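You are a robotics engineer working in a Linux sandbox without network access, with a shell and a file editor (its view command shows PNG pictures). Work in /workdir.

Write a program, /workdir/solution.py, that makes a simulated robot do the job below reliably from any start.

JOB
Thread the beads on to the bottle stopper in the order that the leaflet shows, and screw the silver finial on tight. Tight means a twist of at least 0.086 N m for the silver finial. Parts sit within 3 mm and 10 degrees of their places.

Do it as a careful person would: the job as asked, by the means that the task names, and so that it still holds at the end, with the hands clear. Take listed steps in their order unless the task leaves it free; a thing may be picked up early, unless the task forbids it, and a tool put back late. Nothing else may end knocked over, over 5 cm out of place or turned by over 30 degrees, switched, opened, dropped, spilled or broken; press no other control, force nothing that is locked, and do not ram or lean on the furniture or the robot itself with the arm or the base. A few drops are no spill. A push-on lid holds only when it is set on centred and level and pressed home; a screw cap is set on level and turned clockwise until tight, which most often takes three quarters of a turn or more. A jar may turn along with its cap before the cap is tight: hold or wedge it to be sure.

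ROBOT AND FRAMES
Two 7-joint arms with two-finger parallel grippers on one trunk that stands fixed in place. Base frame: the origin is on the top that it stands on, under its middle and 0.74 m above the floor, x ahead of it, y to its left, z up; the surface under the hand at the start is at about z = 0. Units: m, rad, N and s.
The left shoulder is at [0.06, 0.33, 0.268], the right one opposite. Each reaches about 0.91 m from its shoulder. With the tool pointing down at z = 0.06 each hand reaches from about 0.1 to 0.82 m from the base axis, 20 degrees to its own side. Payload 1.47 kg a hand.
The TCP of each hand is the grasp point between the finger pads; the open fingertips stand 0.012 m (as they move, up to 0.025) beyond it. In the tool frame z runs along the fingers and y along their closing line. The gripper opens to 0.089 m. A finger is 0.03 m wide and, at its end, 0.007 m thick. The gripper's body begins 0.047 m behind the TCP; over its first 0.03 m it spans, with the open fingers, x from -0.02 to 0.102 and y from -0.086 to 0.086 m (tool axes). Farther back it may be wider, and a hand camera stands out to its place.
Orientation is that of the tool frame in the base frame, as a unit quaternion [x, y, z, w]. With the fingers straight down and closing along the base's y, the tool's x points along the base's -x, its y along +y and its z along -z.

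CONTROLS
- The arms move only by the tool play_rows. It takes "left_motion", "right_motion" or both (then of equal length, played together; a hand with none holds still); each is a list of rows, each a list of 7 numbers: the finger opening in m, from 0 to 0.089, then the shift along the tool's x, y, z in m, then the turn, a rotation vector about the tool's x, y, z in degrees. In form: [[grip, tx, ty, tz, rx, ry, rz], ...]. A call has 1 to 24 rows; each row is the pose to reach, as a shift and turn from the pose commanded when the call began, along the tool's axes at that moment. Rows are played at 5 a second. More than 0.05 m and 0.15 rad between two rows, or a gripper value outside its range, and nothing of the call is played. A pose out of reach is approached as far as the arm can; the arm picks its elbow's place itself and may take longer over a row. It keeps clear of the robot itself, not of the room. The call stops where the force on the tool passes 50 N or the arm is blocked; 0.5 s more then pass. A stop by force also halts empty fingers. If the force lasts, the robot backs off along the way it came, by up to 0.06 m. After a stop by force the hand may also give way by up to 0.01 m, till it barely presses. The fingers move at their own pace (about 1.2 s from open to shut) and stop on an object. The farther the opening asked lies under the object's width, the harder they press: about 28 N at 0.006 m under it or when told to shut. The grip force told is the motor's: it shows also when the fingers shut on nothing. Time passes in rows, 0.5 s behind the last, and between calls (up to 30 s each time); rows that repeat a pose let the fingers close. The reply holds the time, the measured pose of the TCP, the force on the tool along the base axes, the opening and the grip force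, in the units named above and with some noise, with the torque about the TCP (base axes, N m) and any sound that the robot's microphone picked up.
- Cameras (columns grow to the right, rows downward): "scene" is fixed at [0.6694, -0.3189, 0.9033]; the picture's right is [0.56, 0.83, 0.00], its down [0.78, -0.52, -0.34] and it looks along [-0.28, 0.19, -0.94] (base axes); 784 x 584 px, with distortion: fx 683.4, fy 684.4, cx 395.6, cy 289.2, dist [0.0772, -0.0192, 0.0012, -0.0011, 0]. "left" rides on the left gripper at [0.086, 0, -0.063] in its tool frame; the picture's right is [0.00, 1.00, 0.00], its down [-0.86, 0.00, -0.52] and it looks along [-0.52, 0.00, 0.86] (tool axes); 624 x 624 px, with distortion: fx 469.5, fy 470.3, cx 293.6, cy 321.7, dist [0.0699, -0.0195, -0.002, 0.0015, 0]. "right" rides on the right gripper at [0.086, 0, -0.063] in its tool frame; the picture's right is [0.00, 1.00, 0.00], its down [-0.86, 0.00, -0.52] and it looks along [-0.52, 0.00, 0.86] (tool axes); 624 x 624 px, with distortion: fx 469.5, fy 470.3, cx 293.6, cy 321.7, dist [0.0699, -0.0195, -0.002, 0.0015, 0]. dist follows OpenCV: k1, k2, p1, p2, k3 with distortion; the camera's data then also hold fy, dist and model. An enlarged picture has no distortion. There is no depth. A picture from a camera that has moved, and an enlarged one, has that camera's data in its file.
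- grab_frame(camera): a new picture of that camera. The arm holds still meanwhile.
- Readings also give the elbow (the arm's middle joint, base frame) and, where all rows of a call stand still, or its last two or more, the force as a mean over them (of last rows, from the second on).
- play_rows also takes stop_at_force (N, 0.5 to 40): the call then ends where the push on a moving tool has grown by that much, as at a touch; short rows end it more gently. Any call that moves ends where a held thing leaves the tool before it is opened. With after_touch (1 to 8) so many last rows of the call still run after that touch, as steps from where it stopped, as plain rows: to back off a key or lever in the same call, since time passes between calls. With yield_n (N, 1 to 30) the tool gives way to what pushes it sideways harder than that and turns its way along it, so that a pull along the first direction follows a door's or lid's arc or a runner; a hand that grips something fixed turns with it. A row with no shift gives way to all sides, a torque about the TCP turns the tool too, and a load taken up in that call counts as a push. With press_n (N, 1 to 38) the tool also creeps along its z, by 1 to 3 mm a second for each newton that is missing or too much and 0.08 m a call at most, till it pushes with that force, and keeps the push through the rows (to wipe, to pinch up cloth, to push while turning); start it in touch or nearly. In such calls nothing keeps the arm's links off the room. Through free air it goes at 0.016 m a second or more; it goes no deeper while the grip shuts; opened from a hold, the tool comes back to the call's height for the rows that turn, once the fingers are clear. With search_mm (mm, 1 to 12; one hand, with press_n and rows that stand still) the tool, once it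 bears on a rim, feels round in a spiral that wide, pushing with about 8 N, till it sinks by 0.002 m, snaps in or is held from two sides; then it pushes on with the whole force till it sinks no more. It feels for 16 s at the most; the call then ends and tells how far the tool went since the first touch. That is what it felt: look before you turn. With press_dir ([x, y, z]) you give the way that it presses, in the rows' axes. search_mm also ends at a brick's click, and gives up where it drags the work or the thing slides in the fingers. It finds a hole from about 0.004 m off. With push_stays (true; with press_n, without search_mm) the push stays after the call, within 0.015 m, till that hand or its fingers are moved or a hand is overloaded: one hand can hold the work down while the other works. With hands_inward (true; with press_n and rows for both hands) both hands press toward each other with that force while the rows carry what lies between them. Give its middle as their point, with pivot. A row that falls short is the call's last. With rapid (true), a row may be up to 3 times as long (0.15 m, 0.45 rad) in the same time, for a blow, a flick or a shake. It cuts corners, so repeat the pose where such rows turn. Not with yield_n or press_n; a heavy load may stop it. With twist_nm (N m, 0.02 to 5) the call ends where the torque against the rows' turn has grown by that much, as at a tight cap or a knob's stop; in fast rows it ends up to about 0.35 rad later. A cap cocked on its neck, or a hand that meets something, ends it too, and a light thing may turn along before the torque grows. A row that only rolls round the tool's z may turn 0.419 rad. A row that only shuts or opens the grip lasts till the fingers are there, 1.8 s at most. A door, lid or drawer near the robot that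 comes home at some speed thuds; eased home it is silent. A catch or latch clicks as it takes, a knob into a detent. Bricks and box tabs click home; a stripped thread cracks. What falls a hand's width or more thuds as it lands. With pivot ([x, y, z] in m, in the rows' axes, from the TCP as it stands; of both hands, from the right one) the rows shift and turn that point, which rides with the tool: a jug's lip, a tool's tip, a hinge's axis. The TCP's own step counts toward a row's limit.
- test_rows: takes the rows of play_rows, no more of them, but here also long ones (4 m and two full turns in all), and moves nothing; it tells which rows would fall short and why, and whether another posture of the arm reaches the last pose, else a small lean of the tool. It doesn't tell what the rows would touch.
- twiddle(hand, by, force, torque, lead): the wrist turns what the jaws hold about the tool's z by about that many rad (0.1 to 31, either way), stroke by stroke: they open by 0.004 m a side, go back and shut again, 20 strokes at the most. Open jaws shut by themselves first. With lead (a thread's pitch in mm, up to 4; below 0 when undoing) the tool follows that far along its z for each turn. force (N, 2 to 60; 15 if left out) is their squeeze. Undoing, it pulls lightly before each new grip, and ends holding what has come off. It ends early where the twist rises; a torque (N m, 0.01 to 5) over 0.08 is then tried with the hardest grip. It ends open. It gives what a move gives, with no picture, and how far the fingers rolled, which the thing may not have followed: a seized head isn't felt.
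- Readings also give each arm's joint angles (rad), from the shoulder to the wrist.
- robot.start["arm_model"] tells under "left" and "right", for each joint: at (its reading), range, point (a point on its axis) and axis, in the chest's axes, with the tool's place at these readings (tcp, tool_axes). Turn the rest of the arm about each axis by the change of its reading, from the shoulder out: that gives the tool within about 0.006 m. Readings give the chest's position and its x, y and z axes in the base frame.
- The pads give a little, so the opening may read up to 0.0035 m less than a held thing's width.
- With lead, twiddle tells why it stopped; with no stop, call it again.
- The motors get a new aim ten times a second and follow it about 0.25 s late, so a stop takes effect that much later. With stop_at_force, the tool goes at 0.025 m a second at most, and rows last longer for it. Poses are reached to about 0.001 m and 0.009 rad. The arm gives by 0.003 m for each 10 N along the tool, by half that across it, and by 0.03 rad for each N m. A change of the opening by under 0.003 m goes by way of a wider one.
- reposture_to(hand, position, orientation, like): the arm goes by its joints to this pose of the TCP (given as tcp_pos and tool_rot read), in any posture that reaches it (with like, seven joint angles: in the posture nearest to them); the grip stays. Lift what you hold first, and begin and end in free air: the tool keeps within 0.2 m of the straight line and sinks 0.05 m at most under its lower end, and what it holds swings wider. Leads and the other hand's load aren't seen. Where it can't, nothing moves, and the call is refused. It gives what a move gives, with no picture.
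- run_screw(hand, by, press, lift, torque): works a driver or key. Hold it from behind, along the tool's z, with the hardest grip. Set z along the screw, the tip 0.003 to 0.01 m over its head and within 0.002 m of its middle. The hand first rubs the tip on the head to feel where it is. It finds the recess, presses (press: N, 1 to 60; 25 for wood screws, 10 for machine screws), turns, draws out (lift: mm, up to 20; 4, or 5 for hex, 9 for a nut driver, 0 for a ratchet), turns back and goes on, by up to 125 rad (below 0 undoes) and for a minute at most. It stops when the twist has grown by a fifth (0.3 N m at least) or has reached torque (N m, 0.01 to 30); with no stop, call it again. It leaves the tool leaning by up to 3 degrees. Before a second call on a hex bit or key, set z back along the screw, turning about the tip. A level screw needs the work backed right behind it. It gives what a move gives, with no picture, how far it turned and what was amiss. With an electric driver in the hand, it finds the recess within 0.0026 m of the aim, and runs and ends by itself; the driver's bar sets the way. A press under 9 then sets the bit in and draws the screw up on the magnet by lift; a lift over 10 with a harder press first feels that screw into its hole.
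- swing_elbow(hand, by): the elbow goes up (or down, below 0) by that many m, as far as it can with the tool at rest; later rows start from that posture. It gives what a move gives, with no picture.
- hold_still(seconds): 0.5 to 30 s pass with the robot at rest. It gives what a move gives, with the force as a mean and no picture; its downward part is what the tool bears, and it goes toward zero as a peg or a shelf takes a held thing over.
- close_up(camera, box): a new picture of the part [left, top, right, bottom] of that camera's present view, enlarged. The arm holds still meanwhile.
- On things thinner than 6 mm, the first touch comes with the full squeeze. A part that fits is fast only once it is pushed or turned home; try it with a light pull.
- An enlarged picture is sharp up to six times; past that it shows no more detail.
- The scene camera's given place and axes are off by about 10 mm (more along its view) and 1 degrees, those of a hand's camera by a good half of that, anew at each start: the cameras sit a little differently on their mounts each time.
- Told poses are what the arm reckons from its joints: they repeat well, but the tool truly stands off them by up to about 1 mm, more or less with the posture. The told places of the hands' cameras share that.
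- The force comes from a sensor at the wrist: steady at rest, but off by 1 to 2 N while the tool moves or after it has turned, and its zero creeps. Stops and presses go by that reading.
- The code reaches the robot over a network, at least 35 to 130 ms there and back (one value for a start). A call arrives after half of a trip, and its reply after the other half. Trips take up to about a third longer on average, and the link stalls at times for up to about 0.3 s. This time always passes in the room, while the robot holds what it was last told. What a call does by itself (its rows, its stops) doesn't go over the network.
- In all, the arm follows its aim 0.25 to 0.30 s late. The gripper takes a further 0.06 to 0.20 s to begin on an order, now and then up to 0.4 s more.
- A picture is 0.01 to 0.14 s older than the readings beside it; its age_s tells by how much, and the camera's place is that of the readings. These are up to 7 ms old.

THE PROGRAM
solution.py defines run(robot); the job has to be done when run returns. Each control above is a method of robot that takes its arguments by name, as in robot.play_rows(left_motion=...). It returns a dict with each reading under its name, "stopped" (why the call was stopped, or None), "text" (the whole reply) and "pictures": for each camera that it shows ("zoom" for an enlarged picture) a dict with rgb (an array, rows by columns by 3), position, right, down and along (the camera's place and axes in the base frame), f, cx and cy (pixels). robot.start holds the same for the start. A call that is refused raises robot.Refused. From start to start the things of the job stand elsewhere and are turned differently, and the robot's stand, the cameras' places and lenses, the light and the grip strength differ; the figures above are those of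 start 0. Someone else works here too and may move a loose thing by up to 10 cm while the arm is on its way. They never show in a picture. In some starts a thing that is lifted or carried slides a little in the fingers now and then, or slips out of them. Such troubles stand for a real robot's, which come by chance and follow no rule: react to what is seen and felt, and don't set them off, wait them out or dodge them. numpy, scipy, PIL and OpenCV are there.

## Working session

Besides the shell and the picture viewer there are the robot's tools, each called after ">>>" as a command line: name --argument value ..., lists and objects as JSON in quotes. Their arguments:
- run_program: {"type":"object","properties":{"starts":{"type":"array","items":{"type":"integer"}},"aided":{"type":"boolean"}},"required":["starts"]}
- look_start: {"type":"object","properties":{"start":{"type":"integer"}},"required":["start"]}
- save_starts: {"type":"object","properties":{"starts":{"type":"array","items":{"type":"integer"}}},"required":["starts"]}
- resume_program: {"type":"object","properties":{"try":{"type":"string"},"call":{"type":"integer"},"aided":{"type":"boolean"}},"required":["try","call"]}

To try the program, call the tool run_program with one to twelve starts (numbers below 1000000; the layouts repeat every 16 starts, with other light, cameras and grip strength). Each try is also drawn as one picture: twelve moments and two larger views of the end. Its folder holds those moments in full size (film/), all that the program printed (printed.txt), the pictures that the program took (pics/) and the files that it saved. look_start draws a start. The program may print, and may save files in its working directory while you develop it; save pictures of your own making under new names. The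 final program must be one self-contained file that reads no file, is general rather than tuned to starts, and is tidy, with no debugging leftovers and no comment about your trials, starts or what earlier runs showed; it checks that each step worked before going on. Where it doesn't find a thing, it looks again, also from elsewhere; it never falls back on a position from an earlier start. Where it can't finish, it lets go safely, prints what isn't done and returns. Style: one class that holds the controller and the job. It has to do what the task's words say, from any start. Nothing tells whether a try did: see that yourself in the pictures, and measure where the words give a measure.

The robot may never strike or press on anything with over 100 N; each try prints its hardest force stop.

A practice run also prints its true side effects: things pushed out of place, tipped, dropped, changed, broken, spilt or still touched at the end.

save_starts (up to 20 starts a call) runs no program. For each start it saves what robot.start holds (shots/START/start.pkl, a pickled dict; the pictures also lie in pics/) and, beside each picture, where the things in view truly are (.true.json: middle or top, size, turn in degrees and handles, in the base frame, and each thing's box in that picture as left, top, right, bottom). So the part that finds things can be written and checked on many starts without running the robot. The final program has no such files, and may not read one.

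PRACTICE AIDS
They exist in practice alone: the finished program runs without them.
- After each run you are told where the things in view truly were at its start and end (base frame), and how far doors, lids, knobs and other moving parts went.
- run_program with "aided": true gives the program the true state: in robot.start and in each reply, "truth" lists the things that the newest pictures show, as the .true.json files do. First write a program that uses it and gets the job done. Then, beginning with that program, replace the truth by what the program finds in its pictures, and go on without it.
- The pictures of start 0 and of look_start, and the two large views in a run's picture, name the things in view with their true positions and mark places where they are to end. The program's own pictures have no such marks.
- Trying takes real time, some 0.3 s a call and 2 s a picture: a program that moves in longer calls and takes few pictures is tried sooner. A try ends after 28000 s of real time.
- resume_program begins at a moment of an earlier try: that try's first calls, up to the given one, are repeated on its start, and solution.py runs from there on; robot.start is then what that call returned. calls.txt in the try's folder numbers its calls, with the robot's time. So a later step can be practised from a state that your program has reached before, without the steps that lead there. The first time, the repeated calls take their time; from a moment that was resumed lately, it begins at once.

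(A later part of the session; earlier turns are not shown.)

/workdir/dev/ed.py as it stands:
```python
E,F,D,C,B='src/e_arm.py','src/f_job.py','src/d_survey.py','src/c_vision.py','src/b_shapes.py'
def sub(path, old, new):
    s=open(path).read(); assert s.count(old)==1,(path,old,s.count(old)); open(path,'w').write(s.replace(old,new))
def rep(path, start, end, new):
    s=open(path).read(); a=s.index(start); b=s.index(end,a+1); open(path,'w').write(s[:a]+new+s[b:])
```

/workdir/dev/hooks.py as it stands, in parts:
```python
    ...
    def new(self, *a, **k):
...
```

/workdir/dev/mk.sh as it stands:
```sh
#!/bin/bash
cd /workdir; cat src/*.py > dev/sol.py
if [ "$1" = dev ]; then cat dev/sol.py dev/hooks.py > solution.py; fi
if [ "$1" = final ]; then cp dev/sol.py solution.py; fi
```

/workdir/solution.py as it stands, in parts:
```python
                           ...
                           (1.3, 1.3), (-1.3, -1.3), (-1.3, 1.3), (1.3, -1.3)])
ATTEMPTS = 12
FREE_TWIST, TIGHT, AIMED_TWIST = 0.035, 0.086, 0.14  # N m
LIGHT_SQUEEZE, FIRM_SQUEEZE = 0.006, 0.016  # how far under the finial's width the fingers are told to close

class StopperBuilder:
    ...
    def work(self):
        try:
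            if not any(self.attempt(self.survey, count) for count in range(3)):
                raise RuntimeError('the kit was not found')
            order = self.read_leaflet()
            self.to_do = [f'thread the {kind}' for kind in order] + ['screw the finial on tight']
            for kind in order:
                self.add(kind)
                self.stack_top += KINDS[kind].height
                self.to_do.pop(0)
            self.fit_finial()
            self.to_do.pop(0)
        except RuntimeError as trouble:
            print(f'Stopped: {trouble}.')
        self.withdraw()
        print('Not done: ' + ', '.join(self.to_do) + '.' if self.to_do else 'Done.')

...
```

>>> run_program --starts '[300,301,302,303,304,305]' --aided true

```text
start 300: the program ran to its end; ended at 484 s after 330 calls; force stops 0; side effects: none; picture: runs/034_start300/film.png
truly, at the start (base frame, m): gold spacer bead middle [0.476, 0.198, 0.013], turned -92.0 degrees; teal faceted bead middle [0.576, -0.072, 0.011], turned 83.0 degrees; white pearl bead middle [0.566, 0.072, 0.011], turned 143.0 degrees; pink drum bead middle [0.493, -0.056, 0.016], turned 10.0 degrees; gold spacer bead middle [0.509, 0.089, 0.013], turned -159.0 degrees; silver finial middle [0.415, 0.234, 0.013], turned 125.0 degrees; bottle stopper middle [0.395, -0.01, 0.085], turned 90.0 degrees; stopper leaflet middle [0.194, -0.042, 0.133], turned 95.0 degrees; purple faceted bead middle [0.475, -0.155, 0.019], turned 90.0 degrees; red pearl bead middle [0.475, 0.135, 0.019], turned 90.0 degrees; bead board middle [0.425, -0.01, 0.029], turned 90.0 degrees
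truly, at the end (base frame, m): gold spacer bead middle [0.394, -0.011, 0.145], turned -91.0 degrees; teal faceted bead middle [0.394, -0.011, 0.093], turned 93.0 degrees; white pearl bead middle [0.393, -0.011, 0.114], turned 144.0 degrees; pink drum bead middle [0.394, -0.011, 0.132], turned 9.0 degrees; gold spacer bead middle [0.394, -0.011, 0.077], turned -164.0 degrees; silver finial middle [0.394, -0.011, 0.163], turned 54.0 degrees; purple faceted bead middle [0.474, -0.155, 0.019], turned 90.0 degrees
The leaflet shows: gold spacer, teal faceted bead, white pearl, pink drum, gold spacer.
The finial bears a twist of 0.15 N m.
Done.

start 301: the program ran to its end; ended at 551 s after 366 calls; force stops 0; side effects: none; picture: runs/034_start301/film.png
truly, at the start (base frame, m): gold spacer bead middle [0.364, -0.002, 0.013], turned -35.0 degrees; teal faceted bead middle [0.566, 0.08, 0.011], turned -53.0 degrees; white pearl bead middle [0.58, 0.22, 0.011], turned -91.0 degrees; pink drum bead middle [0.572, 0.161, 0.008], turned -112.0 degrees; gold spacer bead middle [0.399, 0.288, 0.013], turned -90.0 degrees; silver finial middle [0.45, 0.298, 0.021], turned -10.0 degrees; bottle stopper middle [0.395, 0.09, 0.085], turned 90.0 degrees; purple faceted bead middle [0.475, -0.055, 0.019], turned 90.0 degrees; bead board middle [0.425, 0.09, 0.029], turned 90.0 degrees; red pearl bead middle [0.475, 0.235, 0.019], turned 90.0 degrees; stopper leaflet middle [0.19, 0.0, 0.133], turned 91.0 degrees
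truly, at the end (base frame, m): gold spacer bead middle [0.395, 0.09, 0.077], turned -25.0 degrees; teal faceted bead middle [0.395, 0.089, 0.093], turned -58.0 degrees; white pearl bead middle [0.395, 0.089, 0.114], turned -94.0 degrees; pink drum bead middle [0.395, 0.089, 0.132], turned -113.0 degrees; gold spacer bead middle [0.395, 0.089, 0.145], turned -93.0 degrees; silver finial middle [0.395, 0.089, 0.163], turned -79.0 degrees; red pearl bead middle [0.475, 0.235, 0.019], turned 90.0 degrees
The leaflet shows: gold spacer, teal faceted bead, white pearl, pink drum, gold spacer.
Trouble in "fetch": the pink drum is no longer where it was.
The finial bears a twist of 0.17 N m.
Done.

start 302: the program ran to its end; ended at 550 s after 380 calls; force stops 0; side effects: none; picture: runs/034_start302/film.png
truly, at the start (base frame, m): gold spacer bead middle [0.388, -0.055, 0.013], turned 90.0 degrees; teal faceted bead middle [0.367, 0.09, 0.019], turned 128.0 degrees; white pearl bead middle [0.396, -0.27, 0.011], turned 104.0 degrees; pink drum bead middle [0.535, -0.179, 0.012], turned 91.0 degrees; gold spacer bead middle [0.363, 0.039, 0.013], turned -51.0 degrees; silver finial middle [0.564, 0.104, 0.013], turned -177.0 degrees; bottle stopper middle [0.395, -0.01, 0.085], turned 90.0 degrees; purple faceted bead middle [0.475, -0.155, 0.019], turned 90.0 degrees; stopper leaflet middle [0.179, 0.011, 0.133], turned 85.0 degrees; red pearl bead middle [0.475, 0.135, 0.019], turned 90.0 degrees; bead board middle [0.425, -0.01, 0.029], turned 90.0 degrees
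truly, at the end (base frame, m): gold spacer bead middle [0.394, -0.011, 0.077], turned 87.0 degrees; teal faceted bead middle [0.394, -0.011, 0.093], turned 132.0 degrees; white pearl bead middle [0.394, -0.011, 0.114], turned 112.0 degrees; pink drum bead middle [0.394, -0.011, 0.132], turned 94.0 degrees; gold spacer bead middle [0.394, -0.011, 0.145], turned -60.0 degrees; silver finial middle [0.394, -0.011, 0.163], turned 78.0 degrees; purple faceted bead middle [0.474, -0.155, 0.019], turned 90.0 degrees
The leaflet shows: gold spacer, teal faceted bead, white pearl, pink drum, gold spacer.
Trouble in "fetch": the white pearl is no longer where it was.
The finial bears a twist of 0.14 N m.
Done.

start 303: the program ran to its end; ended at 675 s after 429 calls; force stops 0; side effects: none; picture: runs/034_start303/film.png
truly, at the start (base frame, m): gold spacer bead middle [0.491, 0.176, 0.013], turned 16.0 degrees; teal faceted bead middle [0.504, 0.122, 0.019], turned 14.0 degrees; white pearl bead middle [0.41, 0.032, 0.019], turned -9.0 degrees; pink drum bead middle [0.351, -0.013, 0.016], turned 164.0 degrees; gold spacer bead middle [0.532, -0.08, 0.009], turned 120.0 degrees; silver finial middle [0.37, 0.241, 0.021], turned -38.0 degrees; stopper leaflet middle [0.195, -0.02, 0.133], turned 87.0 degrees; bottle stopper middle [0.395, 0.09, 0.085], turned 90.0 degrees; purple faceted bead middle [0.475, -0.055, 0.019], turned 90.0 degrees; red pearl bead middle [0.475, 0.235, 0.019], turned 90.0 degrees; bead board middle [0.425, 0.09, 0.029], turned 90.0 degrees
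truly, at the end (base frame, m): gold spacer bead middle [0.395, 0.089, 0.077], turned 15.0 degrees; teal faceted bead middle [0.395, 0.089, 0.093], turned 23.0 degrees; white pearl bead middle [0.395, 0.089, 0.114], turned -9.0 degrees; pink drum bead middle [0.395, 0.089, 0.132], turned 169.0 degrees; gold spacer bead middle [0.395, 0.089, 0.145], turned 128.0 degrees; silver finial middle [0.395, 0.089, 0.163], turned -51.0 degrees; red pearl bead middle [0.475, 0.235, 0.019], turned 90.0 degrees
The leaflet shows: gold spacer, teal faceted bead, white pearl, pink drum, gold spacer.
Trouble in "fetch": stopped in row 9 (left hand): the held thing left the tool; the commanded pose is now the measured one.
Trouble in "fetch": it has to be set down and taken anew.
The finial bears a twist of 0.20 N m.
Done.

start 304: the program ran to its end; ended at 471 s after 323 calls; force stops 0; side effects: none; picture: runs/034_start304/film.png
truly, at the start (base frame, m): gold spacer bead middle [0.392, -0.325, 0.005], turned 166.0 degrees; teal faceted bead middle [0.351, 0.074, 0.019], turned -80.0 degrees; white pearl bead middle [0.396, -0.235, 0.019], turned 55.0 degrees; pink drum bead middle [0.523, -0.081, 0.016], turned -9.0 degrees; gold spacer bead middle [0.331, -0.097, 0.013], turned 28.0 degrees; silver finial middle [0.472, -0.05, 0.021], turned 58.0 degrees; bottle stopper middle [0.395, -0.06, 0.085], turned 90.0 degrees; red pearl bead middle [0.475, 0.085, 0.019], turned 90.0 degrees; bead board middle [0.425, -0.06, 0.029], turned 90.0 degrees; purple faceted bead middle [0.475, -0.205, 0.019], turned 90.0 degrees; stopper leaflet middle [0.181, -0.005, 0.133], turned 87.0 degrees
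truly, at the end (base frame, m): gold spacer bead middle [0.393, -0.06, 0.145], turned 158.0 degrees; teal faceted bead middle [0.393, -0.06, 0.093], turned -78.0 degrees; white pearl bead middle [0.393, -0.06, 0.114], turned 55.0 degrees; pink drum bead middle [0.393, -0.06, 0.132], turned -15.0 degrees; gold spacer bead middle [0.393, -0.06, 0.077], turned 31.0 degrees; silver finial middle [0.393, -0.06, 0.163], turned 6.0 degrees; purple faceted bead middle [0.474, -0.205, 0.019], turned 90.0 degrees
The leaflet shows: gold spacer, teal faceted bead, white pearl, pink drum, gold spacer.
The finial bears a twist of 0.15 N m.
Done.

start 305: the program ran to its end; ended at 560 s after 371 calls; force stops 0; side effects: none; picture: runs/034_start305/film.png
truly, at the start (base frame, m): gold spacer bead middle [0.395, -0.025, 0.013], turned 59.0 degrees; teal faceted bead middle [0.543, 0.153, 0.013], turned -90.0 degrees; white pearl bead middle [0.345, 0.163, 0.019], turned -44.0 degrees; pink drum bead middle [0.506, 0.096, 0.016], turned 159.0 degrees; gold spacer bead middle [0.579, 0.116, 0.005], turned -47.0 degrees; silver finial middle [0.408, 0.155, 0.021], turned 60.0 degrees; stopper leaflet middle [0.198, -0.032, 0.133], turned 90.0 degrees; bottle stopper middle [0.395, 0.09, 0.085], turned 90.0 degrees; purple faceted bead middle [0.475, -0.055, 0.019], turned 90.0 degrees; bead board middle [0.425, 0.09, 0.029], turned 90.0 degrees; red pearl bead middle [0.475, 0.235, 0.019], turned 90.0 degrees
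truly, at the end (base frame, m): gold spacer bead middle [0.394, 0.09, 0.077], turned 57.0 degrees; teal faceted bead middle [0.394, 0.09, 0.093], turned -9.0 degrees; white pearl bead middle [0.394, 0.09, 0.114], turned -47.0 degrees; pink drum bead middle [0.393, 0.09, 0.132], turned 153.0 degrees; gold spacer bead middle [0.394, 0.09, 0.145], turned -50.0 degrees; silver finial middle [0.394, 0.09, 0.163], turned 3.0 degrees; red pearl bead middle [0.474, 0.235, 0.019], turned 90.0 degrees
The leaflet shows: gold spacer, teal faceted bead, white pearl, pink drum, gold spacer.
Trouble in "fetch": the gold spacer is no longer where it was.
The finial bears a twist of 0.14 N m.
Done.
```

```bash
cd /workdir && for d in runs/034_start*; do echo -n "$(basename $d) "; grep -E "stroke|torque grew" $d/dbg.txt | awk '/torque/ {printf "[stop] "; next} {printf "%s:%.2f ", $(NF-4), $(NF-2)}'; grep -m1 " pick" $d/dbg.txt | awk '{print "F",$NF}'; done | cut -c1-220
```

```text
034_start300 264:0.01 264:0.01 264:0.01 264:0.01 264:0.01 264:-0.01 264:0.01 264:0.04 24:0.05 24:0.06 24:0.09 24:0.11 24:0.15 F 23
034_start301 264:0.01 264:0.01 264:0.00 264:0.01 264:0.00 264:0.00 264:-0.01 264:0.04 24:0.03 [stop] 264:-0.14 24:0.17 F 23
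034_start302 264:0.01 264:-0.01 264:0.01 264:0.01 264:0.01 264:0.02 264:0.00 264:-0.02 [stop] 264:-0.07 24:0.10 24:0.11 24:0.11 24:0.14 F 17
034_start303 264:0.00 264:0.01 264:0.00 264:0.01 264:0.02 264:-0.02 264:0.00 264:0.03 [stop] 264:-0.12 24:0.20 F 23
034_start304 264:0.01 264:0.01 264:-0.02 264:0.01 264:0.03 264:0.01 264:0.01 264:0.05 24:0.08 24:0.08 24:0.11 24:0.15 F 27
034_start305 264:0.02 264:0.01 264:0.02 264:0.00 264:0.01 264:0.02 264:0.01 264:0.06 24:0.03 [stop] 264:-0.12 24:0.14 F 22
```

```bash
cd /workdir && python3 - <<'EOF'
import sys; sys.path.insert(0,'dev')
from ed import *
sub(F, """        except RuntimeError as trouble:
            print(f'Stopped""", """        except TROUBLES as trouble:
            print(f'Stopped""")
sub(F, """        except RuntimeError as trouble:
            print(f'Trouble""", """        except TROUBLES as trouble:
            print(f'Trouble""")
sub(F, "ATTEMPTS = 12\n", "ATTEMPTS = 12\nTROUBLES = RuntimeError, ValueError  # a step that went wrong, a picture that gave no fit\n")
EOF
bash dev/mk.sh final; python3 -c "import solution" && echo ok; rm -rf __pycache__; awk 'length>123' solution.py; grep -n -i "truth\|open(\|trial\|debug\|_log" solution.py; grep -n "#" solution.py | grep -v -- "-----" | cut -c1-170; cp solution.py dev/final_v2.py
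```

```text
ok
106:# A colour is (log red/green, log blue/green), less that of the board.
117:BACKDROPS = [(0.0, 0.0), (-0.10, 0.08), (-0.16, 0.13), (0.07, -0.07)]  # board, table, floor, holder
121:# Heights over the table.
123:# Places in the board's frame, about its middle.
128:# The leaflet's frame stands at the middle of its foot; its face is measured across and up the slope.
136:CHANCE = 0.3  # a model edge counts for a pose where the picture bears it out better than this
442:FINGERTIP = 0.0245  # beyond the TCP, with the fingers about a bead apart
443:BITE = 0.009  # how far the fingertips reach past a part's middle, where the ground lets them
444:PLAY = 0.009  # how much wider than a part the fingers open
507:    blocks = [  # x, y and z ranges and the spacing, in mm; each block is mirrored in y
508:        (-15, 15, shut, wide + 7, -12, tip, 4), (-8, 8, wide, wide + 12, -15, tip - 9, 5),  # finger
509:        (-15, 15, 0, wide + 18, -47, -12, 8), (-7, 7, wide, wide + 33, -38, -22, 8),  # links
511:        (-25, 25, 0, 52, -85, -47, 12), (-35, 35, 0, 50, -145, -85, 12), (-57, -32, 0, 16, -122, -86, 9),  # body
512:        (72, 110, 0, 14, -104, -64, 13), (30, 80, 0, 6, -120, -85, 9),  # camera and bracket
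513:        (-40, 40, 0, 50, -270, -145, 27)]  # wrist
576:# Looks at the stopper that tell a camera's mount error: yaw, pitch, the place in the picture, extra height.
581:LAST_LOOK = 0.045  # how far over a grasp the hand looks at the part once more
582:STEEP = 12  # degrees of lean from which a hand over the rod no longer sees the holder well
583:# Where to aim about the rod's tip, one after the other, until the part slips over it.
587:TROUBLES = RuntimeError, ValueError  # a step that went wrong, a picture that gave no fit
588:FREE_TWIST, TIGHT, AIMED_TWIST = 0.035, 0.086, 0.14  # N m
589:LIGHT_SQUEEZE, FIRM_SQUEEZE = 0.006, 0.016  # how far under the finial's width the fingers are told to close
```

>>> run_program --starts '[1600,1601,1602,1603,1604,1605,1606,1607,1608,1609,1610,1611]' --aided false

```text
start 1600: the program ran to its end; ended at 493 s after 328 calls; force stops 0; side effects: none; picture: runs/035_start1600/film.png
truly, at the start (base frame, m): gold spacer bead middle [0.392, -0.324, 0.005], turned 166.0 degrees; teal faceted bead middle [0.351, 0.074, 0.019], turned -80.0 degrees; white pearl bead middle [0.396, -0.235, 0.019], turned 56.0 degrees; pink drum bead middle [0.523, -0.081, 0.016], turned -9.0 degrees; gold spacer bead middle [0.331, -0.097, 0.013], turned 28.0 degrees; silver finial middle [0.472, -0.05, 0.021], turned 58.0 degrees; bottle stopper middle [0.395, -0.06, 0.085], turned 90.0 degrees; bead board middle [0.425, -0.06, 0.029], turned 90.0 degrees; stopper leaflet middle [0.181, -0.004, 0.133], turned 87.0 degrees; red pearl bead middle [0.475, 0.085, 0.019], turned 90.0 degrees; purple faceted bead middle [0.475, -0.205, 0.019], turned 90.0 degrees
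truly, at the end (base frame, m): gold spacer bead middle [0.396, -0.06, 0.145], turned 168.0 degrees; teal faceted bead middle [0.396, -0.06, 0.093], turned -73.0 degrees; white pearl bead middle [0.396, -0.06, 0.114], turned 54.0 degrees; pink drum bead middle [0.396, -0.06, 0.132], turned -30.0 degrees; gold spacer bead middle [0.396, -0.06, 0.077], turned 15.0 degrees; silver finial middle [0.396, -0.06, 0.163], turned -12.0 degrees; purple faceted bead middle [0.476, -0.205, 0.019], turned 90.0 degrees
The leaflet shows: gold spacer, teal faceted bead, white pearl, pink drum, gold spacer.
The finial bears a twist of 0.16 N m.
Done.

start 1601: the program ran to its end; ended at 551 s after 370 calls; force stops 0; side effects: none; picture: runs/035_start1601/film.png
truly, at the start (base frame, m): gold spacer bead middle [0.395, -0.025, 0.013], turned 59.0 degrees; teal faceted bead middle [0.543, 0.153, 0.013], turned -90.0 degrees; white pearl bead middle [0.345, 0.163, 0.019], turned -44.0 degrees; pink drum bead middle [0.506, 0.096, 0.016], turned 159.0 degrees; gold spacer bead middle [0.579, 0.116, 0.005], turned -47.0 degrees; silver finial middle [0.408, 0.155, 0.021], turned 60.0 degrees; purple faceted bead middle [0.475, -0.055, 0.019], turned 90.0 degrees; bottle stopper middle [0.395, 0.09, 0.085], turned 90.0 degrees; red pearl bead middle [0.475, 0.235, 0.019], turned 90.0 degrees; bead board middle [0.425, 0.09, 0.029], turned 90.0 degrees; stopper leaflet middle [0.198, -0.032, 0.133], turned 90.0 degrees
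truly, at the end (base frame, m): gold spacer bead middle [0.394, 0.09, 0.077], turned 60.0 degrees; teal faceted bead middle [0.395, 0.089, 0.093], turned -11.0 degrees; white pearl bead middle [0.394, 0.089, 0.114], turned -48.0 degrees; pink drum bead middle [0.394, 0.09, 0.132], turned 158.0 degrees; gold spacer bead middle [0.394, 0.09, 0.145], turned -50.0 degrees; silver finial middle [0.394, 0.09, 0.163], turned -12.0 degrees; red pearl bead middle [0.475, 0.235, 0.019], turned 90.0 degrees
The leaflet shows: gold spacer, teal faceted bead, white pearl, pink drum, gold spacer.
Trouble in "fetch": the pink drum is no longer where it was.
The finial bears a twist of 0.19 N m.
Done.

start 1602: the program ran to its end; ended at 477 s after 326 calls; force stops 0; side effects: none; picture: runs/035_start1602/film.png
truly, at the start (base frame, m): gold spacer bead middle [0.439, 0.005, 0.013], turned 160.0 degrees; teal faceted bead middle [0.523, -0.139, 0.019], turned 46.0 degrees; white pearl bead middle [0.363, -0.075, 0.019], turned 130.0 degrees; pink drum bead middle [0.566, 0.116, 0.008], turned -2.0 degrees; gold spacer bead middle [0.566, -0.027, 0.005], turned -137.0 degrees; silver finial middle [0.329, 0.053, 0.021], turned 29.0 degrees; red pearl bead middle [0.475, 0.135, 0.019], turned 90.0 degrees; bottle stopper middle [0.395, -0.01, 0.085], turned 90.0 degrees; purple faceted bead middle [0.475, -0.155, 0.019], turned 90.0 degrees; bead board middle [0.425, -0.01, 0.029], turned 90.0 degrees; stopper leaflet middle [0.184, 0.02, 0.133], turned 90.0 degrees
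truly, at the end (base frame, m): gold spacer bead middle [0.393, -0.011, 0.077], turned 168.0 degrees; teal faceted bead middle [0.393, -0.011, 0.093], turned 48.0 degrees; white pearl bead middle [0.393, -0.011, 0.114], turned 138.0 degrees; pink drum bead middle [0.393, -0.012, 0.132], turned -7.0 degrees; gold spacer bead middle [0.393, -0.011, 0.145], turned -136.0 degrees; silver finial middle [0.393, -0.011, 0.163], turned -38.0 degrees; purple faceted bead middle [0.474, -0.156, 0.019], turned 90.0 degrees
The leaflet shows: gold spacer, teal faceted bead, white pearl, pink drum, gold spacer.
The finial bears a twist of 0.16 N m.
Done.

start 1603: the program ran to its end; ended at 472 s after 328 calls; force stops 0; side effects: none; picture: runs/035_start1603/film.png
truly, at the start (base frame, m): gold spacer bead middle [0.505, 0.041, 0.013], turned 174.0 degrees; teal faceted bead middle [0.479, -0.02, 0.019], turned 12.0 degrees; white pearl bead middle [0.346, -0.136, 0.019], turned -156.0 degrees; pink drum bead middle [0.424, -0.14, 0.016], turned 53.0 degrees; gold spacer bead middle [0.556, 0.094, 0.005], turned 40.0 degrees; silver finial middle [0.469, 0.255, 0.013], turned -84.0 degrees; bottle stopper middle [0.395, -0.01, 0.085], turned 90.0 degrees; purple faceted bead middle [0.475, -0.155, 0.019], turned 90.0 degrees; stopper leaflet middle [0.171, 0.045, 0.133], turned 88.0 degrees; bead board middle [0.425, -0.01, 0.029], turned 90.0 degrees; red pearl bead middle [0.475, 0.135, 0.019], turned 90.0 degrees
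truly, at the end (base frame, m): teal faceted bead middle [0.395, -0.01, 0.093], turned 22.0 degrees; white pearl bead middle [0.395, -0.01, 0.114], turned -141.0 degrees; pink drum bead middle [0.395, -0.01, 0.132], turned 54.0 degrees; gold spacer bead middle [0.395, -0.01, 0.145], turned 44.0 degrees; silver finial middle [0.395, -0.01, 0.163], turned -150.0 degrees; purple faceted bead middle [0.475, -0.155, 0.019], turned 90.0 degrees
The leaflet shows: gold spacer, teal faceted bead, white pearl, pink drum, gold spacer.
The finial bears a twist of 0.15 N m.
Done.

start 1604: the program ran to its end; ended at 549 s after 363 calls; force stops 0; side effects: none; picture: runs/035_start1604/film.png
truly, at the start (base frame, m): gold spacer bead middle [0.342, -0.225, 0.013], turned -119.0 degrees; teal faceted bead middle [0.568, -0.219, 0.011], turned -42.0 degrees; white pearl bead middle [0.499, -0.021, 0.019], turned -51.0 degrees; pink drum bead middle [0.318, 0.001, 0.013], turned -62.0 degrees; gold spacer bead middle [0.566, -0.031, 0.005], turned -95.0 degrees; silver finial middle [0.271, 0.048, 0.013], turned -54.0 degrees; purple faceted bead middle [0.475, -0.205, 0.019], turned 90.0 degrees; bottle stopper middle [0.395, -0.06, 0.085], turned 90.0 degrees; red pearl bead middle [0.475, 0.085, 0.019], turned 90.0 degrees; stopper leaflet middle [0.164, -0.03, 0.133], turned 91.0 degrees; bead board middle [0.425, -0.06, 0.029], turned 90.0 degrees
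truly, at the end (base frame, m): gold spacer bead middle [0.395, -0.061, 0.145], turned -126.0 degrees; teal faceted bead middle [0.395, -0.061, 0.093], turned -41.0 degrees; white pearl bead middle [0.395, -0.061, 0.114], turned -51.0 degrees; pink drum bead middle [0.395, -0.061, 0.132], turned -60.0 degrees; gold spacer bead middle [0.395, -0.06, 0.077], turned -101.0 degrees; silver finial middle [0.395, -0.061, 0.163], turned -142.0 degrees; purple faceted bead middle [0.475, -0.205, 0.019], turned 90.0 degrees
The leaflet shows: gold spacer, teal faceted bead, white pearl, pink drum, gold spacer.
The finial bears a twist of 0.14 N m.
Done.

start 1605: the program ran to its end; ended at 477 s after 321 calls; force stops 0; side effects: none; picture: runs/035_start1605/film.png
truly, at the start (base frame, m): gold spacer bead middle [0.486, -0.048, 0.013], turned 157.0 degrees; teal faceted bead middle [0.568, 0.022, 0.011], turned 19.0 degrees; white pearl bead middle [0.493, 0.037, 0.019], turned -87.0 degrees; pink drum bead middle [0.4, -0.228, 0.012], turned 9.0 degrees; gold spacer bead middle [0.541, -0.122, 0.005], turned -96.0 degrees; silver finial middle [0.389, 0.134, 0.021], turned -103.0 degrees; bottle stopper middle [0.395, -0.01, 0.085], turned 90.0 degrees; purple faceted bead middle [0.475, -0.155, 0.019], turned 90.0 degrees; stopper leaflet middle [0.181, -0.007, 0.133], turned 85.0 degrees; red pearl bead middle [0.475, 0.135, 0.019], turned 90.0 degrees; bead board middle [0.425, -0.01, 0.029], turned 90.0 degrees
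truly, at the end (base frame, m): gold spacer bead middle [0.396, -0.011, 0.077], turned 146.0 degrees; teal faceted bead middle [0.396, -0.011, 0.093], turned 11.0 degrees; white pearl bead middle [0.396, -0.011, 0.114], turned -88.0 degrees; pink drum bead middle [0.396, -0.011, 0.132], turned 10.0 degrees; gold spacer bead middle [0.396, -0.01, 0.145], turned -102.0 degrees; silver finial middle [0.396, -0.011, 0.163], turned 174.0 degrees; purple faceted bead middle [0.475, -0.155, 0.019], turned 90.0 degrees
The leaflet shows: gold spacer, teal faceted bead, white pearl, pink drum, gold spacer.
The finial bears a twist of 0.15 N m.
Done.

start 1606: the program ran to its end; ended at 446 s after 313 calls; force stops 0; side effects: none; picture: runs/035_start1606/film.png
truly, at the start (base frame, m): gold spacer bead middle [0.469, 0.085, 0.013], turned 48.0 degrees; teal faceted bead middle [0.346, -0.027, 0.019], turned -77.0 degrees; white pearl bead middle [0.495, -0.164, 0.011], turned -64.0 degrees; pink drum bead middle [0.395, -0.038, 0.016], turned 33.0 degrees; gold spacer bead middle [0.574, 0.243, 0.005], turned -137.0 degrees; silver finial middle [0.515, 0.083, 0.021], turned 172.0 degrees; stopper leaflet middle [0.193, -0.013, 0.133], turned 95.0 degrees; purple faceted bead middle [0.475, -0.055, 0.019], turned 90.0 degrees; bottle stopper middle [0.395, 0.09, 0.085], turned 90.0 degrees; red pearl bead middle [0.475, 0.235, 0.019], turned 90.0 degrees; bead board middle [0.425, 0.09, 0.029], turned 90.0 degrees
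truly, at the end (base frame, m): gold spacer bead middle [0.394, 0.09, 0.077], turned 52.0 degrees; teal faceted bead middle [0.394, 0.09, 0.093], turned -83.0 degrees; white pearl bead middle [0.394, 0.09, 0.114], turned -60.0 degrees; pink drum bead middle [0.394, 0.09, 0.132], turned 35.0 degrees; gold spacer bead middle [0.394, 0.09, 0.145], turned -141.0 degrees; silver finial middle [0.394, 0.09, 0.163], turned 120.0 degrees; red pearl bead middle [0.475, 0.235, 0.019], turned 90.0 degrees
The leaflet shows: gold spacer, teal faceted bead, white pearl, pink drum, gold spacer.
The finial bears a twist of 0.16 N m.
Done.

start 1607: the program ran to its end; ended at 484 s after 322 calls; force stops 0; side effects: none; picture: runs/035_start1607/film.png
truly, at the start (base frame, m): gold spacer bead middle [0.502, -0.213, 0.013], turned -88.0 degrees; teal faceted bead middle [0.574, 0.176, 0.011], turned 55.0 degrees; white pearl bead middle [0.56, -0.162, 0.011], turned -11.0 degrees; pink drum bead middle [0.393, -0.286, 0.008], turned 163.0 degrees; gold spacer bead middle [0.409, -0.193, 0.013], turned -2.0 degrees; silver finial middle [0.58, 0.092, 0.012], turned 108.0 degrees; bottle stopper middle [0.395, -0.01, 0.085], turned 90.0 degrees; stopper leaflet middle [0.185, 0.043, 0.133], turned 95.0 degrees; red pearl bead middle [0.475, 0.135, 0.019], turned 90.0 degrees; bead board middle [0.425, -0.01, 0.029], turned 90.0 degrees; purple faceted bead middle [0.475, -0.155, 0.019], turned 90.0 degrees
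truly, at the end (base frame, m): gold spacer bead middle [0.396, -0.009, 0.145], turned -78.0 degrees; teal faceted bead middle [0.396, -0.01, 0.093], turned 55.0 degrees; white pearl bead middle [0.396, -0.01, 0.114], turned -10.0 degrees; pink drum bead middle [0.396, -0.009, 0.132], turned 180.0 degrees; gold spacer bead middle [0.396, -0.009, 0.077], turned 4.0 degrees; silver finial middle [0.396, -0.009, 0.163], turned 110.0 degrees; purple faceted bead middle [0.475, -0.155, 0.019], turned 90.0 degrees
The leaflet shows: gold spacer, teal faceted bead, white pearl, pink drum, gold spacer.
The finial bears a twist of 0.19 N m.
Done.

start 1608: the program ran to its end; ended at 521 s after 364 calls; force stops 0; side effects: none; picture: runs/035_start1608/film.png
truly, at the start (base frame, m): gold spacer bead middle [0.426, -0.196, 0.013], turned 42.0 degrees; teal faceted bead middle [0.355, 0.136, 0.019], turned -73.0 degrees; white pearl bead middle [0.422, 0.065, 0.019], turned -28.0 degrees; pink drum bead middle [0.55, -0.102, 0.008], turned 113.0 degrees; gold spacer bead middle [0.406, -0.068, 0.013], turned -76.0 degrees; silver finial middle [0.328, -0.109, 0.021], turned -138.0 degrees; purple faceted bead middle [0.475, -0.155, 0.019], turned 90.0 degrees; bottle stopper middle [0.395, -0.01, 0.085], turned 90.0 degrees; red pearl bead middle [0.475, 0.135, 0.019], turned 90.0 degrees; stopper leaflet middle [0.169, 0.022, 0.133], turned 90.0 degrees; bead board middle [0.425, -0.01, 0.029], turned 90.0 degrees
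truly, at the end (base frame, m): gold spacer bead middle [0.396, -0.01, 0.145], turned 30.0 degrees; teal faceted bead middle [0.396, -0.01, 0.093], turned -57.0 degrees; white pearl bead middle [0.396, -0.01, 0.114], turned -39.0 degrees; pink drum bead middle [0.396, -0.01, 0.132], turned 99.0 degrees; gold spacer bead middle [0.396, -0.01, 0.077], turned -65.0 degrees; silver finial middle [0.396, -0.01, 0.163], turned 168.0 degrees; purple faceted bead middle [0.475, -0.155, 0.019], turned 90.0 degrees
The leaflet shows: gold spacer, teal faceted bead, white pearl, pink drum, gold spacer.
Trouble in "fetch": the white pearl is no longer where it was.
The finial bears a twist of 0.14 N m.
Done.

start 1609: the program ran to its end; ended at 458 s after 313 calls; force stops 0; side effects: none; picture: runs/035_start1609/film.png
truly, at the start (base frame, m): gold spacer bead middle [0.431, 0.161, 0.013], turned -56.0 degrees; teal faceted bead middle [0.439, 0.306, 0.011], turned -15.0 degrees; white pearl bead middle [0.365, 0.087, 0.019], turned 80.0 degrees; pink drum bead middle [0.519, 0.189, 0.016], turned -84.0 degrees; gold spacer bead middle [0.381, -0.122, 0.013], turned 164.0 degrees; silver finial middle [0.557, 0.112, 0.013], turned 170.0 degrees; bottle stopper middle [0.395, 0.04, 0.085], turned 90.0 degrees; stopper leaflet middle [0.187, 0.038, 0.133], turned 93.0 degrees; purple faceted bead middle [0.475, -0.105, 0.019], turned 90.0 degrees; red pearl bead middle [0.475, 0.185, 0.019], turned 90.0 degrees; bead board middle [0.425, 0.04, 0.029], turned 90.0 degrees
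truly, at the end (base frame, m): gold spacer bead middle [0.394, 0.039, 0.077], turned -50.0 degrees; teal faceted bead middle [0.394, 0.039, 0.093], turned -19.0 degrees; white pearl bead middle [0.394, 0.04, 0.114], turned 89.0 degrees; pink drum bead middle [0.394, 0.04, 0.132], turned -82.0 degrees; gold spacer bead middle [0.394, 0.04, 0.145], turned 162.0 degrees; silver finial middle [0.394, 0.039, 0.163], turned 101.0 degrees; red pearl bead middle [0.474, 0.185, 0.019], turned 90.0 degrees
The leaflet shows: gold spacer, teal faceted bead, white pearl, pink drum, gold spacer.
The finial bears a twist of 0.17 N m.
Done.

start 1610: the program ran to its end; ended at 465 s after 320 calls; force stops 0; side effects: none; picture: runs/035_start1610/film.png
truly, at the start (base frame, m): gold spacer bead middle [0.358, 0.1, 0.013], turned -20.0 degrees; teal faceted bead middle [0.469, -0.041, 0.019], turned 35.0 degrees; white pearl bead middle [0.519, 0.016, 0.019], turned -20.0 degrees; pink drum bead middle [0.56, -0.078, 0.008], turned -164.0 degrees; gold spacer bead middle [0.576, -0.126, 0.005], turned 111.0 degrees; silver finial middle [0.563, 0.1, 0.013], turned 109.0 degrees; purple faceted bead middle [0.475, -0.155, 0.019], turned 90.0 degrees; bottle stopper middle [0.395, -0.01, 0.085], turned 90.0 degrees; red pearl bead middle [0.475, 0.135, 0.019], turned 90.0 degrees; stopper leaflet middle [0.187, 0.0, 0.133], turned 91.0 degrees; bead board middle [0.425, -0.01, 0.029], turned 90.0 degrees
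truly, at the end (base frame, m): gold spacer bead middle [0.395, -0.011, 0.077], turned -22.0 degrees; teal faceted bead middle [0.396, -0.01, 0.093], turned 30.0 degrees; white pearl bead middle [0.395, -0.011, 0.114], turned -23.0 degrees; pink drum bead middle [0.396, -0.01, 0.132], turned -170.0 degrees; gold spacer bead middle [0.395, -0.01, 0.145], turned 111.0 degrees; silver finial middle [0.396, -0.011, 0.163], turned 44.0 degrees; purple faceted bead middle [0.475, -0.155, 0.019], turned 90.0 degrees
The leaflet shows: gold spacer, teal faceted bead, white pearl, pink drum, gold spacer.
The finial bears a twist of 0.16 N m.
Done.

start 1611: the program ran to its end; ended at 522 s after 369 calls; force stops 0; side effects: none; picture: runs/035_start1611/film.png
truly, at the start (base frame, m): gold spacer bead middle [0.353, 0.036, 0.013], turned -41.0 degrees; teal faceted bead middle [0.364, -0.065, 0.019], turned 103.0 degrees; white pearl bead middle [0.421, -0.271, 0.011], turned -56.0 degrees; pink drum bead middle [0.389, -0.13, 0.016], turned -87.0 degrees; gold spacer bead middle [0.398, 0.057, 0.013], turned 107.0 degrees; silver finial middle [0.56, 0.062, 0.013], turned -117.0 degrees; bottle stopper middle [0.395, -0.01, 0.085], turned 90.0 degrees; stopper leaflet middle [0.179, 0.036, 0.133], turned 89.0 degrees; red pearl bead middle [0.475, 0.135, 0.019], turned 90.0 degrees; purple faceted bead middle [0.475, -0.155, 0.019], turned 90.0 degrees; bead board middle [0.425, -0.01, 0.029], turned 90.0 degrees
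truly, at the end (base frame, m): gold spacer bead middle [0.395, -0.009, 0.077], turned -47.0 degrees; teal faceted bead middle [0.395, -0.009, 0.093], turned 100.0 degrees; white pearl bead middle [0.395, -0.009, 0.114], turned -54.0 degrees; pink drum bead middle [0.395, -0.009, 0.132], turned -84.0 degrees; gold spacer bead middle [0.395, -0.009, 0.145], turned 108.0 degrees; silver finial middle [0.395, -0.01, 0.163], turned -105.0 degrees; purple faceted bead middle [0.475, -0.155, 0.019], turned 90.0 degrees
The leaflet shows: gold spacer, teal faceted bead, white pearl, pink drum, gold spacer.
Trouble in "fetch": stopped in row 7 (left hand): the held thing left the tool; the commanded pose is now the measured one.
The finial bears a twist of 0.14 N m.
Done.
```

```bash
cd /workdir && ls runs/035_start1603/pics | grep png | tail -4 | tr '\n' ' '; python3 - <<'EOF'
from PIL import Image
import glob
fs=sorted(glob.glob('/workdir/runs/035_start1603/pics/*.png'))[-3:]
ims=[Image.open(f).convert('RGB').resize((420,420)) for f in fs]
m=Image.new('RGB',(1260,420))
for i,im in enumerate(ims): m.paste(im,(420*i,0))
m.save('/workdir/pics/end1603.png')
EOF
```

```text
283_zoom.png 366_zoom.png 367_zoom.png 369_zoom.png 
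```

View /workdir/pics/end1603.png

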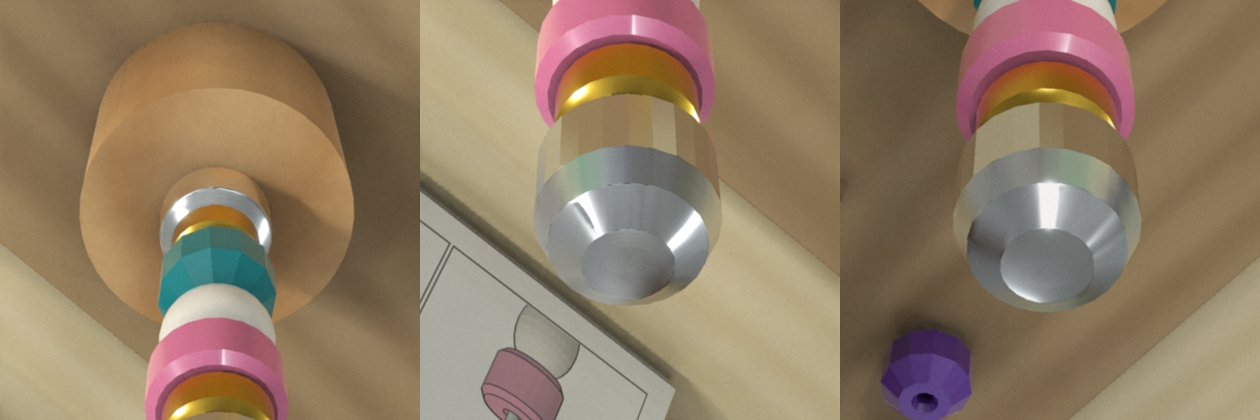

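>>> run_program --starts '[1612,1613,1614,1615,52012,73117,90414,314159]' --aided false

```text
start 1612: the program ran to its end; ended at 474 s after 320 calls; force stops 0; side effects: none; picture: runs/036_start1612/film.png
truly, at the start (base frame, m): gold spacer bead middle [0.476, 0.198, 0.013], turned -92.0 degrees; teal faceted bead middle [0.576, -0.072, 0.011], turned 83.0 degrees; white pearl bead middle [0.566, 0.072, 0.011], turned 143.0 degrees; pink drum bead middle [0.493, -0.056, 0.016], turned 10.0 degrees; gold spacer bead middle [0.509, 0.089, 0.013], turned -159.0 degrees; silver finial middle [0.415, 0.234, 0.013], turned 125.0 degrees; bottle stopper middle [0.395, -0.01, 0.085], turned 90.0 degrees; red pearl bead middle [0.475, 0.135, 0.019], turned 90.0 degrees; stopper leaflet middle [0.194, -0.042, 0.133], turned 95.0 degrees; purple faceted bead middle [0.475, -0.155, 0.019], turned 90.0 degrees; bead board middle [0.425, -0.01, 0.029], turned 90.0 degrees
truly, at the end (base frame, m): gold spacer bead middle [0.395, -0.011, 0.145], turned -94.0 degrees; teal faceted bead middle [0.396, -0.01, 0.093], turned 71.0 degrees; white pearl bead middle [0.395, -0.011, 0.114], turned 149.0 degrees; pink drum bead middle [0.395, -0.011, 0.132], turned 0.0 degrees; gold spacer bead middle [0.396, -0.01, 0.077], turned -141.0 degrees; silver finial middle [0.396, -0.01, 0.163], turned 52.0 degrees; purple faceted bead middle [0.475, -0.155, 0.019], turned 90.0 degrees
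The leaflet shows: gold spacer, teal faceted bead, white pearl, pink drum, gold spacer.
The finial bears a twist of 0.15 N m.
Done.

start 1613: the program ran to its end; ended at 458 s after 323 calls; force stops 0; side effects: none; picture: runs/036_start1613/film.png
truly, at the start (base frame, m): gold spacer bead middle [0.364, -0.002, 0.013], turned -35.0 degrees; teal faceted bead middle [0.566, 0.08, 0.011], turned -53.0 degrees; white pearl bead middle [0.58, 0.22, 0.011], turned -91.0 degrees; pink drum bead middle [0.572, 0.161, 0.008], turned -112.0 degrees; gold spacer bead middle [0.399, 0.288, 0.013], turned -90.0 degrees; silver finial middle [0.45, 0.298, 0.021], turned -10.0 degrees; red pearl bead middle [0.475, 0.235, 0.019], turned 90.0 degrees; bottle stopper middle [0.395, 0.09, 0.085], turned 90.0 degrees; stopper leaflet middle [0.19, 0.0, 0.133], turned 91.0 degrees; bead board middle [0.425, 0.09, 0.029], turned 90.0 degrees; purple faceted bead middle [0.475, -0.055, 0.019], turned 90.0 degrees
truly, at the end (base frame, m): gold spacer bead middle [0.396, 0.089, 0.077], turned -44.0 degrees; teal faceted bead middle [0.395, 0.089, 0.093], turned -55.0 degrees; white pearl bead middle [0.395, 0.089, 0.114], turned -103.0 degrees; pink drum bead middle [0.395, 0.089, 0.132], turned -128.0 degrees; gold spacer bead middle [0.395, 0.09, 0.145], turned -100.0 degrees; silver finial middle [0.395, 0.09, 0.163], turned -59.0 degrees; red pearl bead middle [0.475, 0.235, 0.019], turned 90.0 degrees
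The leaflet shows: gold spacer, teal faceted bead, white pearl, pink drum, gold spacer.
The finial bears a twist of 0.15 N m.
Done.

start 1614: the program ran to its end; ended at 462 s after 317 calls; force stops 0; side effects: none; picture: runs/036_start1614/film.png
truly, at the start (base frame, m): gold spacer bead middle [0.388, -0.055, 0.013], turned 90.0 degrees; teal faceted bead middle [0.367, 0.09, 0.019], turned 128.0 degrees; white pearl bead middle [0.396, -0.27, 0.011], turned 104.0 degrees; pink drum bead middle [0.535, -0.179, 0.012], turned 91.0 degrees; gold spacer bead middle [0.363, 0.039, 0.013], turned -51.0 degrees; silver finial middle [0.564, 0.104, 0.013], turned -177.0 degrees; bottle stopper middle [0.395, -0.01, 0.085], turned 90.0 degrees; red pearl bead middle [0.475, 0.135, 0.019], turned 90.0 degrees; purple faceted bead middle [0.475, -0.155, 0.019], turned 90.0 degrees; bead board middle [0.425, -0.01, 0.029], turned 90.0 degrees; stopper leaflet middle [0.179, 0.011, 0.133], turned 85.0 degrees
truly, at the end (base frame, m): gold spacer bead middle [0.396, -0.011, 0.077], turned 81.0 degrees; teal faceted bead middle [0.395, -0.011, 0.093], turned 123.0 degrees; white pearl bead middle [0.395, -0.01, 0.114], turned 106.0 degrees; pink drum bead middle [0.395, -0.01, 0.132], turned 93.0 degrees; gold spacer bead middle [0.395, -0.01, 0.145], turned -55.0 degrees; silver finial middle [0.395, -0.01, 0.163], turned 94.0 degrees; purple faceted bead middle [0.475, -0.155, 0.019], turned 90.0 degrees
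The leaflet shows: gold spacer, teal faceted bead, white pearl, pink drum, gold spacer.
The finial bears a twist of 0.18 N m.
Done.

start 1615: the program ran to its end; ended at 518 s after 374 calls; force stops 0; side effects: none; picture: runs/036_start1615/film.png
truly, at the start (base frame, m): gold spacer bead middle [0.491, 0.176, 0.013], turned 16.0 degrees; teal faceted bead middle [0.504, 0.122, 0.019], turned 14.0 degrees; white pearl bead middle [0.41, 0.032, 0.019], turned -9.0 degrees; pink drum bead middle [0.351, -0.013, 0.016], turned 164.0 degrees; gold spacer bead middle [0.532, -0.08, 0.009], turned 120.0 degrees; silver finial middle [0.37, 0.241, 0.021], turned -38.0 degrees; bottle stopper middle [0.395, 0.09, 0.085], turned 90.0 degrees; red pearl bead middle [0.475, 0.235, 0.019], turned 90.0 degrees; bead board middle [0.425, 0.09, 0.029], turned 90.0 degrees; stopper leaflet middle [0.195, -0.02, 0.133], turned 87.0 degrees; purple faceted bead middle [0.475, -0.055, 0.019], turned 90.0 degrees
truly, at the end (base frame, m): gold spacer bead middle [0.395, 0.09, 0.077], turned 10.0 degrees; teal faceted bead middle [0.395, 0.09, 0.093], turned 9.0 degrees; white pearl bead middle [0.395, 0.09, 0.114], turned -20.0 degrees; pink drum bead middle [0.395, 0.09, 0.132], turned 162.0 degrees; gold spacer bead middle [0.395, 0.09, 0.145], turned 163.0 degrees; silver finial middle [0.395, 0.09, 0.163], turned -85.0 degrees; red pearl bead middle [0.475, 0.235, 0.019], turned 90.0 degrees
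The leaflet shows: gold spacer, teal faceted bead, white pearl, pink drum, gold spacer.
Trouble in "fetch": the gold spacer is no longer where it was.
The finial bears a twist of 0.14 N m.
Done.

start 52012: the program ran to its end; ended at 489 s after 328 calls; force stops 0; side effects: none; picture: runs/036_start52012/film.png
truly, at the start (base frame, m): gold spacer bead middle [0.476, 0.198, 0.013], turned -92.0 degrees; teal faceted bead middle [0.576, -0.072, 0.011], turned 83.0 degrees; white pearl bead middle [0.566, 0.072, 0.011], turned 143.0 degrees; pink drum bead middle [0.493, -0.056, 0.016], turned 10.0 degrees; gold spacer bead middle [0.509, 0.089, 0.013], turned -159.0 degrees; silver finial middle [0.415, 0.234, 0.013], turned 125.0 degrees; bottle stopper middle [0.395, -0.01, 0.085], turned 90.0 degrees; stopper leaflet middle [0.194, -0.042, 0.133], turned 95.0 degrees; purple faceted bead middle [0.475, -0.155, 0.019], turned 90.0 degrees; red pearl bead middle [0.475, 0.135, 0.019], turned 90.0 degrees; bead board middle [0.425, -0.01, 0.029], turned 90.0 degrees
truly, at the end (base frame, m): gold spacer bead middle [0.396, -0.01, 0.145], turned -104.0 degrees; teal faceted bead middle [0.396, -0.01, 0.093], turned 84.0 degrees; white pearl bead middle [0.396, -0.01, 0.114], turned 144.0 degrees; pink drum bead middle [0.396, -0.011, 0.132], turned 5.0 degrees; gold spacer bead middle [0.396, -0.011, 0.077], turned -166.0 degrees; silver finial middle [0.396, -0.01, 0.163], turned 32.0 degrees; purple faceted bead middle [0.475, -0.155, 0.019], turned 90.0 degrees
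The leaflet shows: gold spacer, teal faceted bead, white pearl, pink drum, gold spacer.
The finial bears a twist of 0.20 N m.
Done.

start 73117: the program ran to its end; ended at 543 s after 371 calls; force stops 0; side effects: none; picture: runs/036_start73117/film.png
truly, at the start (base frame, m): gold spacer bead middle [0.364, -0.002, 0.013], turned -35.0 degrees; teal faceted bead middle [0.566, 0.08, 0.011], turned -53.0 degrees; white pearl bead middle [0.58, 0.22, 0.011], turned -91.0 degrees; pink drum bead middle [0.572, 0.161, 0.008], turned -112.0 degrees; gold spacer bead middle [0.399, 0.288, 0.013], turned -90.0 degrees; silver finial middle [0.45, 0.298, 0.021], turned -10.0 degrees; bottle stopper middle [0.395, 0.09, 0.085], turned 90.0 degrees; purple faceted bead middle [0.475, -0.055, 0.019], turned 90.0 degrees; bead board middle [0.425, 0.09, 0.029], turned 90.0 degrees; stopper leaflet middle [0.19, 0.0, 0.133], turned 91.0 degrees; red pearl bead middle [0.475, 0.235, 0.019], turned 90.0 degrees
truly, at the end (base frame, m): gold spacer bead middle [0.394, 0.089, 0.077], turned -32.0 degrees; teal faceted bead middle [0.395, 0.089, 0.093], turned -52.0 degrees; white pearl bead middle [0.395, 0.09, 0.114], turned -98.0 degrees; pink drum bead middle [0.394, 0.09, 0.132], turned -121.0 degrees; gold spacer bead middle [0.394, 0.089, 0.145], turned -101.0 degrees; silver finial middle [0.394, 0.089, 0.163], turned -82.0 degrees; red pearl bead middle [0.475, 0.235, 0.019], turned 90.0 degrees
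The leaflet shows: gold spacer, teal faceted bead, white pearl, pink drum, gold spacer.
Trouble in "fetch": the pink drum is not between the fingers.
The finial bears a twist of 0.19 N m.
Done.

start 90414: the program ran to its end; ended at 636 s after 425 calls; force stops 0; side effects: none; picture: runs/036_start90414/film.png
truly, at the start (base frame, m): gold spacer bead middle [0.388, -0.055, 0.013], turned 90.0 degrees; teal faceted bead middle [0.367, 0.09, 0.019], turned 128.0 degrees; white pearl bead middle [0.396, -0.27, 0.011], turned 104.0 degrees; pink drum bead middle [0.535, -0.179, 0.012], turned 91.0 degrees; gold spacer bead middle [0.363, 0.039, 0.013], turned -51.0 degrees; silver finial middle [0.564, 0.104, 0.013], turned -177.0 degrees; red pearl bead middle [0.475, 0.135, 0.019], turned 90.0 degrees; bottle stopper middle [0.395, -0.01, 0.085], turned 90.0 degrees; bead board middle [0.425, -0.01, 0.029], turned 90.0 degrees; purple faceted bead middle [0.475, -0.155, 0.019], turned 90.0 degrees; stopper leaflet middle [0.179, 0.011, 0.133], turned 85.0 degrees
truly, at the end (base frame, m): gold spacer bead middle [0.395, -0.009, 0.077], turned 90.0 degrees; teal faceted bead middle [0.395, -0.009, 0.093], turned 123.0 degrees; white pearl bead middle [0.395, -0.009, 0.114], turned 103.0 degrees; pink drum bead middle [0.395, -0.01, 0.132], turned 89.0 degrees; gold spacer bead middle [0.395, -0.009, 0.145], turned -58.0 degrees; silver finial middle [0.395, -0.01, 0.163], turned 101.0 degrees; purple faceted bead middle [0.475, -0.155, 0.019], turned 90.0 degrees
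The leaflet shows: gold spacer, teal faceted bead, white pearl, pink drum, gold spacer.
Trouble in "fetch": the teal faceted bead is no longer where it was.
Trouble in "fetch": stopped in row 7 (left hand): the held thing left the tool; the commanded pose is now the measured one.
The finial bears a twist of 0.19 N m.
Done.

start 314159: the program ran to its end; ended at 467 s after 329 calls; force stops 0; side effects: none; picture: runs/036_start314159/film.png
truly, at the start (base frame, m): gold spacer bead middle [0.491, 0.176, 0.013], turned 16.0 degrees; teal faceted bead middle [0.504, 0.122, 0.019], turned 14.0 degrees; white pearl bead middle [0.41, 0.032, 0.019], turned -9.0 degrees; pink drum bead middle [0.351, -0.013, 0.016], turned 164.0 degrees; gold spacer bead middle [0.532, -0.08, 0.009], turned 120.0 degrees; silver finial middle [0.37, 0.241, 0.021], turned -38.0 degrees; bottle stopper middle [0.395, 0.09, 0.085], turned 90.0 degrees; stopper leaflet middle [0.195, -0.02, 0.133], turned 87.0 degrees; purple faceted bead middle [0.475, -0.055, 0.019], turned 90.0 degrees; bead board middle [0.425, 0.09, 0.029], turned 90.0 degrees; red pearl bead middle [0.475, 0.235, 0.019], turned 90.0 degrees
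truly, at the end (base frame, m): gold spacer bead middle [0.396, 0.091, 0.077], turned 18.0 degrees; teal faceted bead middle [0.395, 0.091, 0.093], turned 12.0 degrees; white pearl bead middle [0.396, 0.09, 0.114], turned -13.0 degrees; pink drum bead middle [0.395, 0.091, 0.132], turned 167.0 degrees; gold spacer bead middle [0.395, 0.09, 0.145], turned 130.0 degrees; silver finial middle [0.395, 0.09, 0.163], turned -106.0 degrees; red pearl bead middle [0.475, 0.235, 0.019], turned 90.0 degrees
The leaflet shows: gold spacer, teal faceted bead, white pearl, pink drum, gold spacer.
The finial bears a twist of 0.20 N m.
Done.
```

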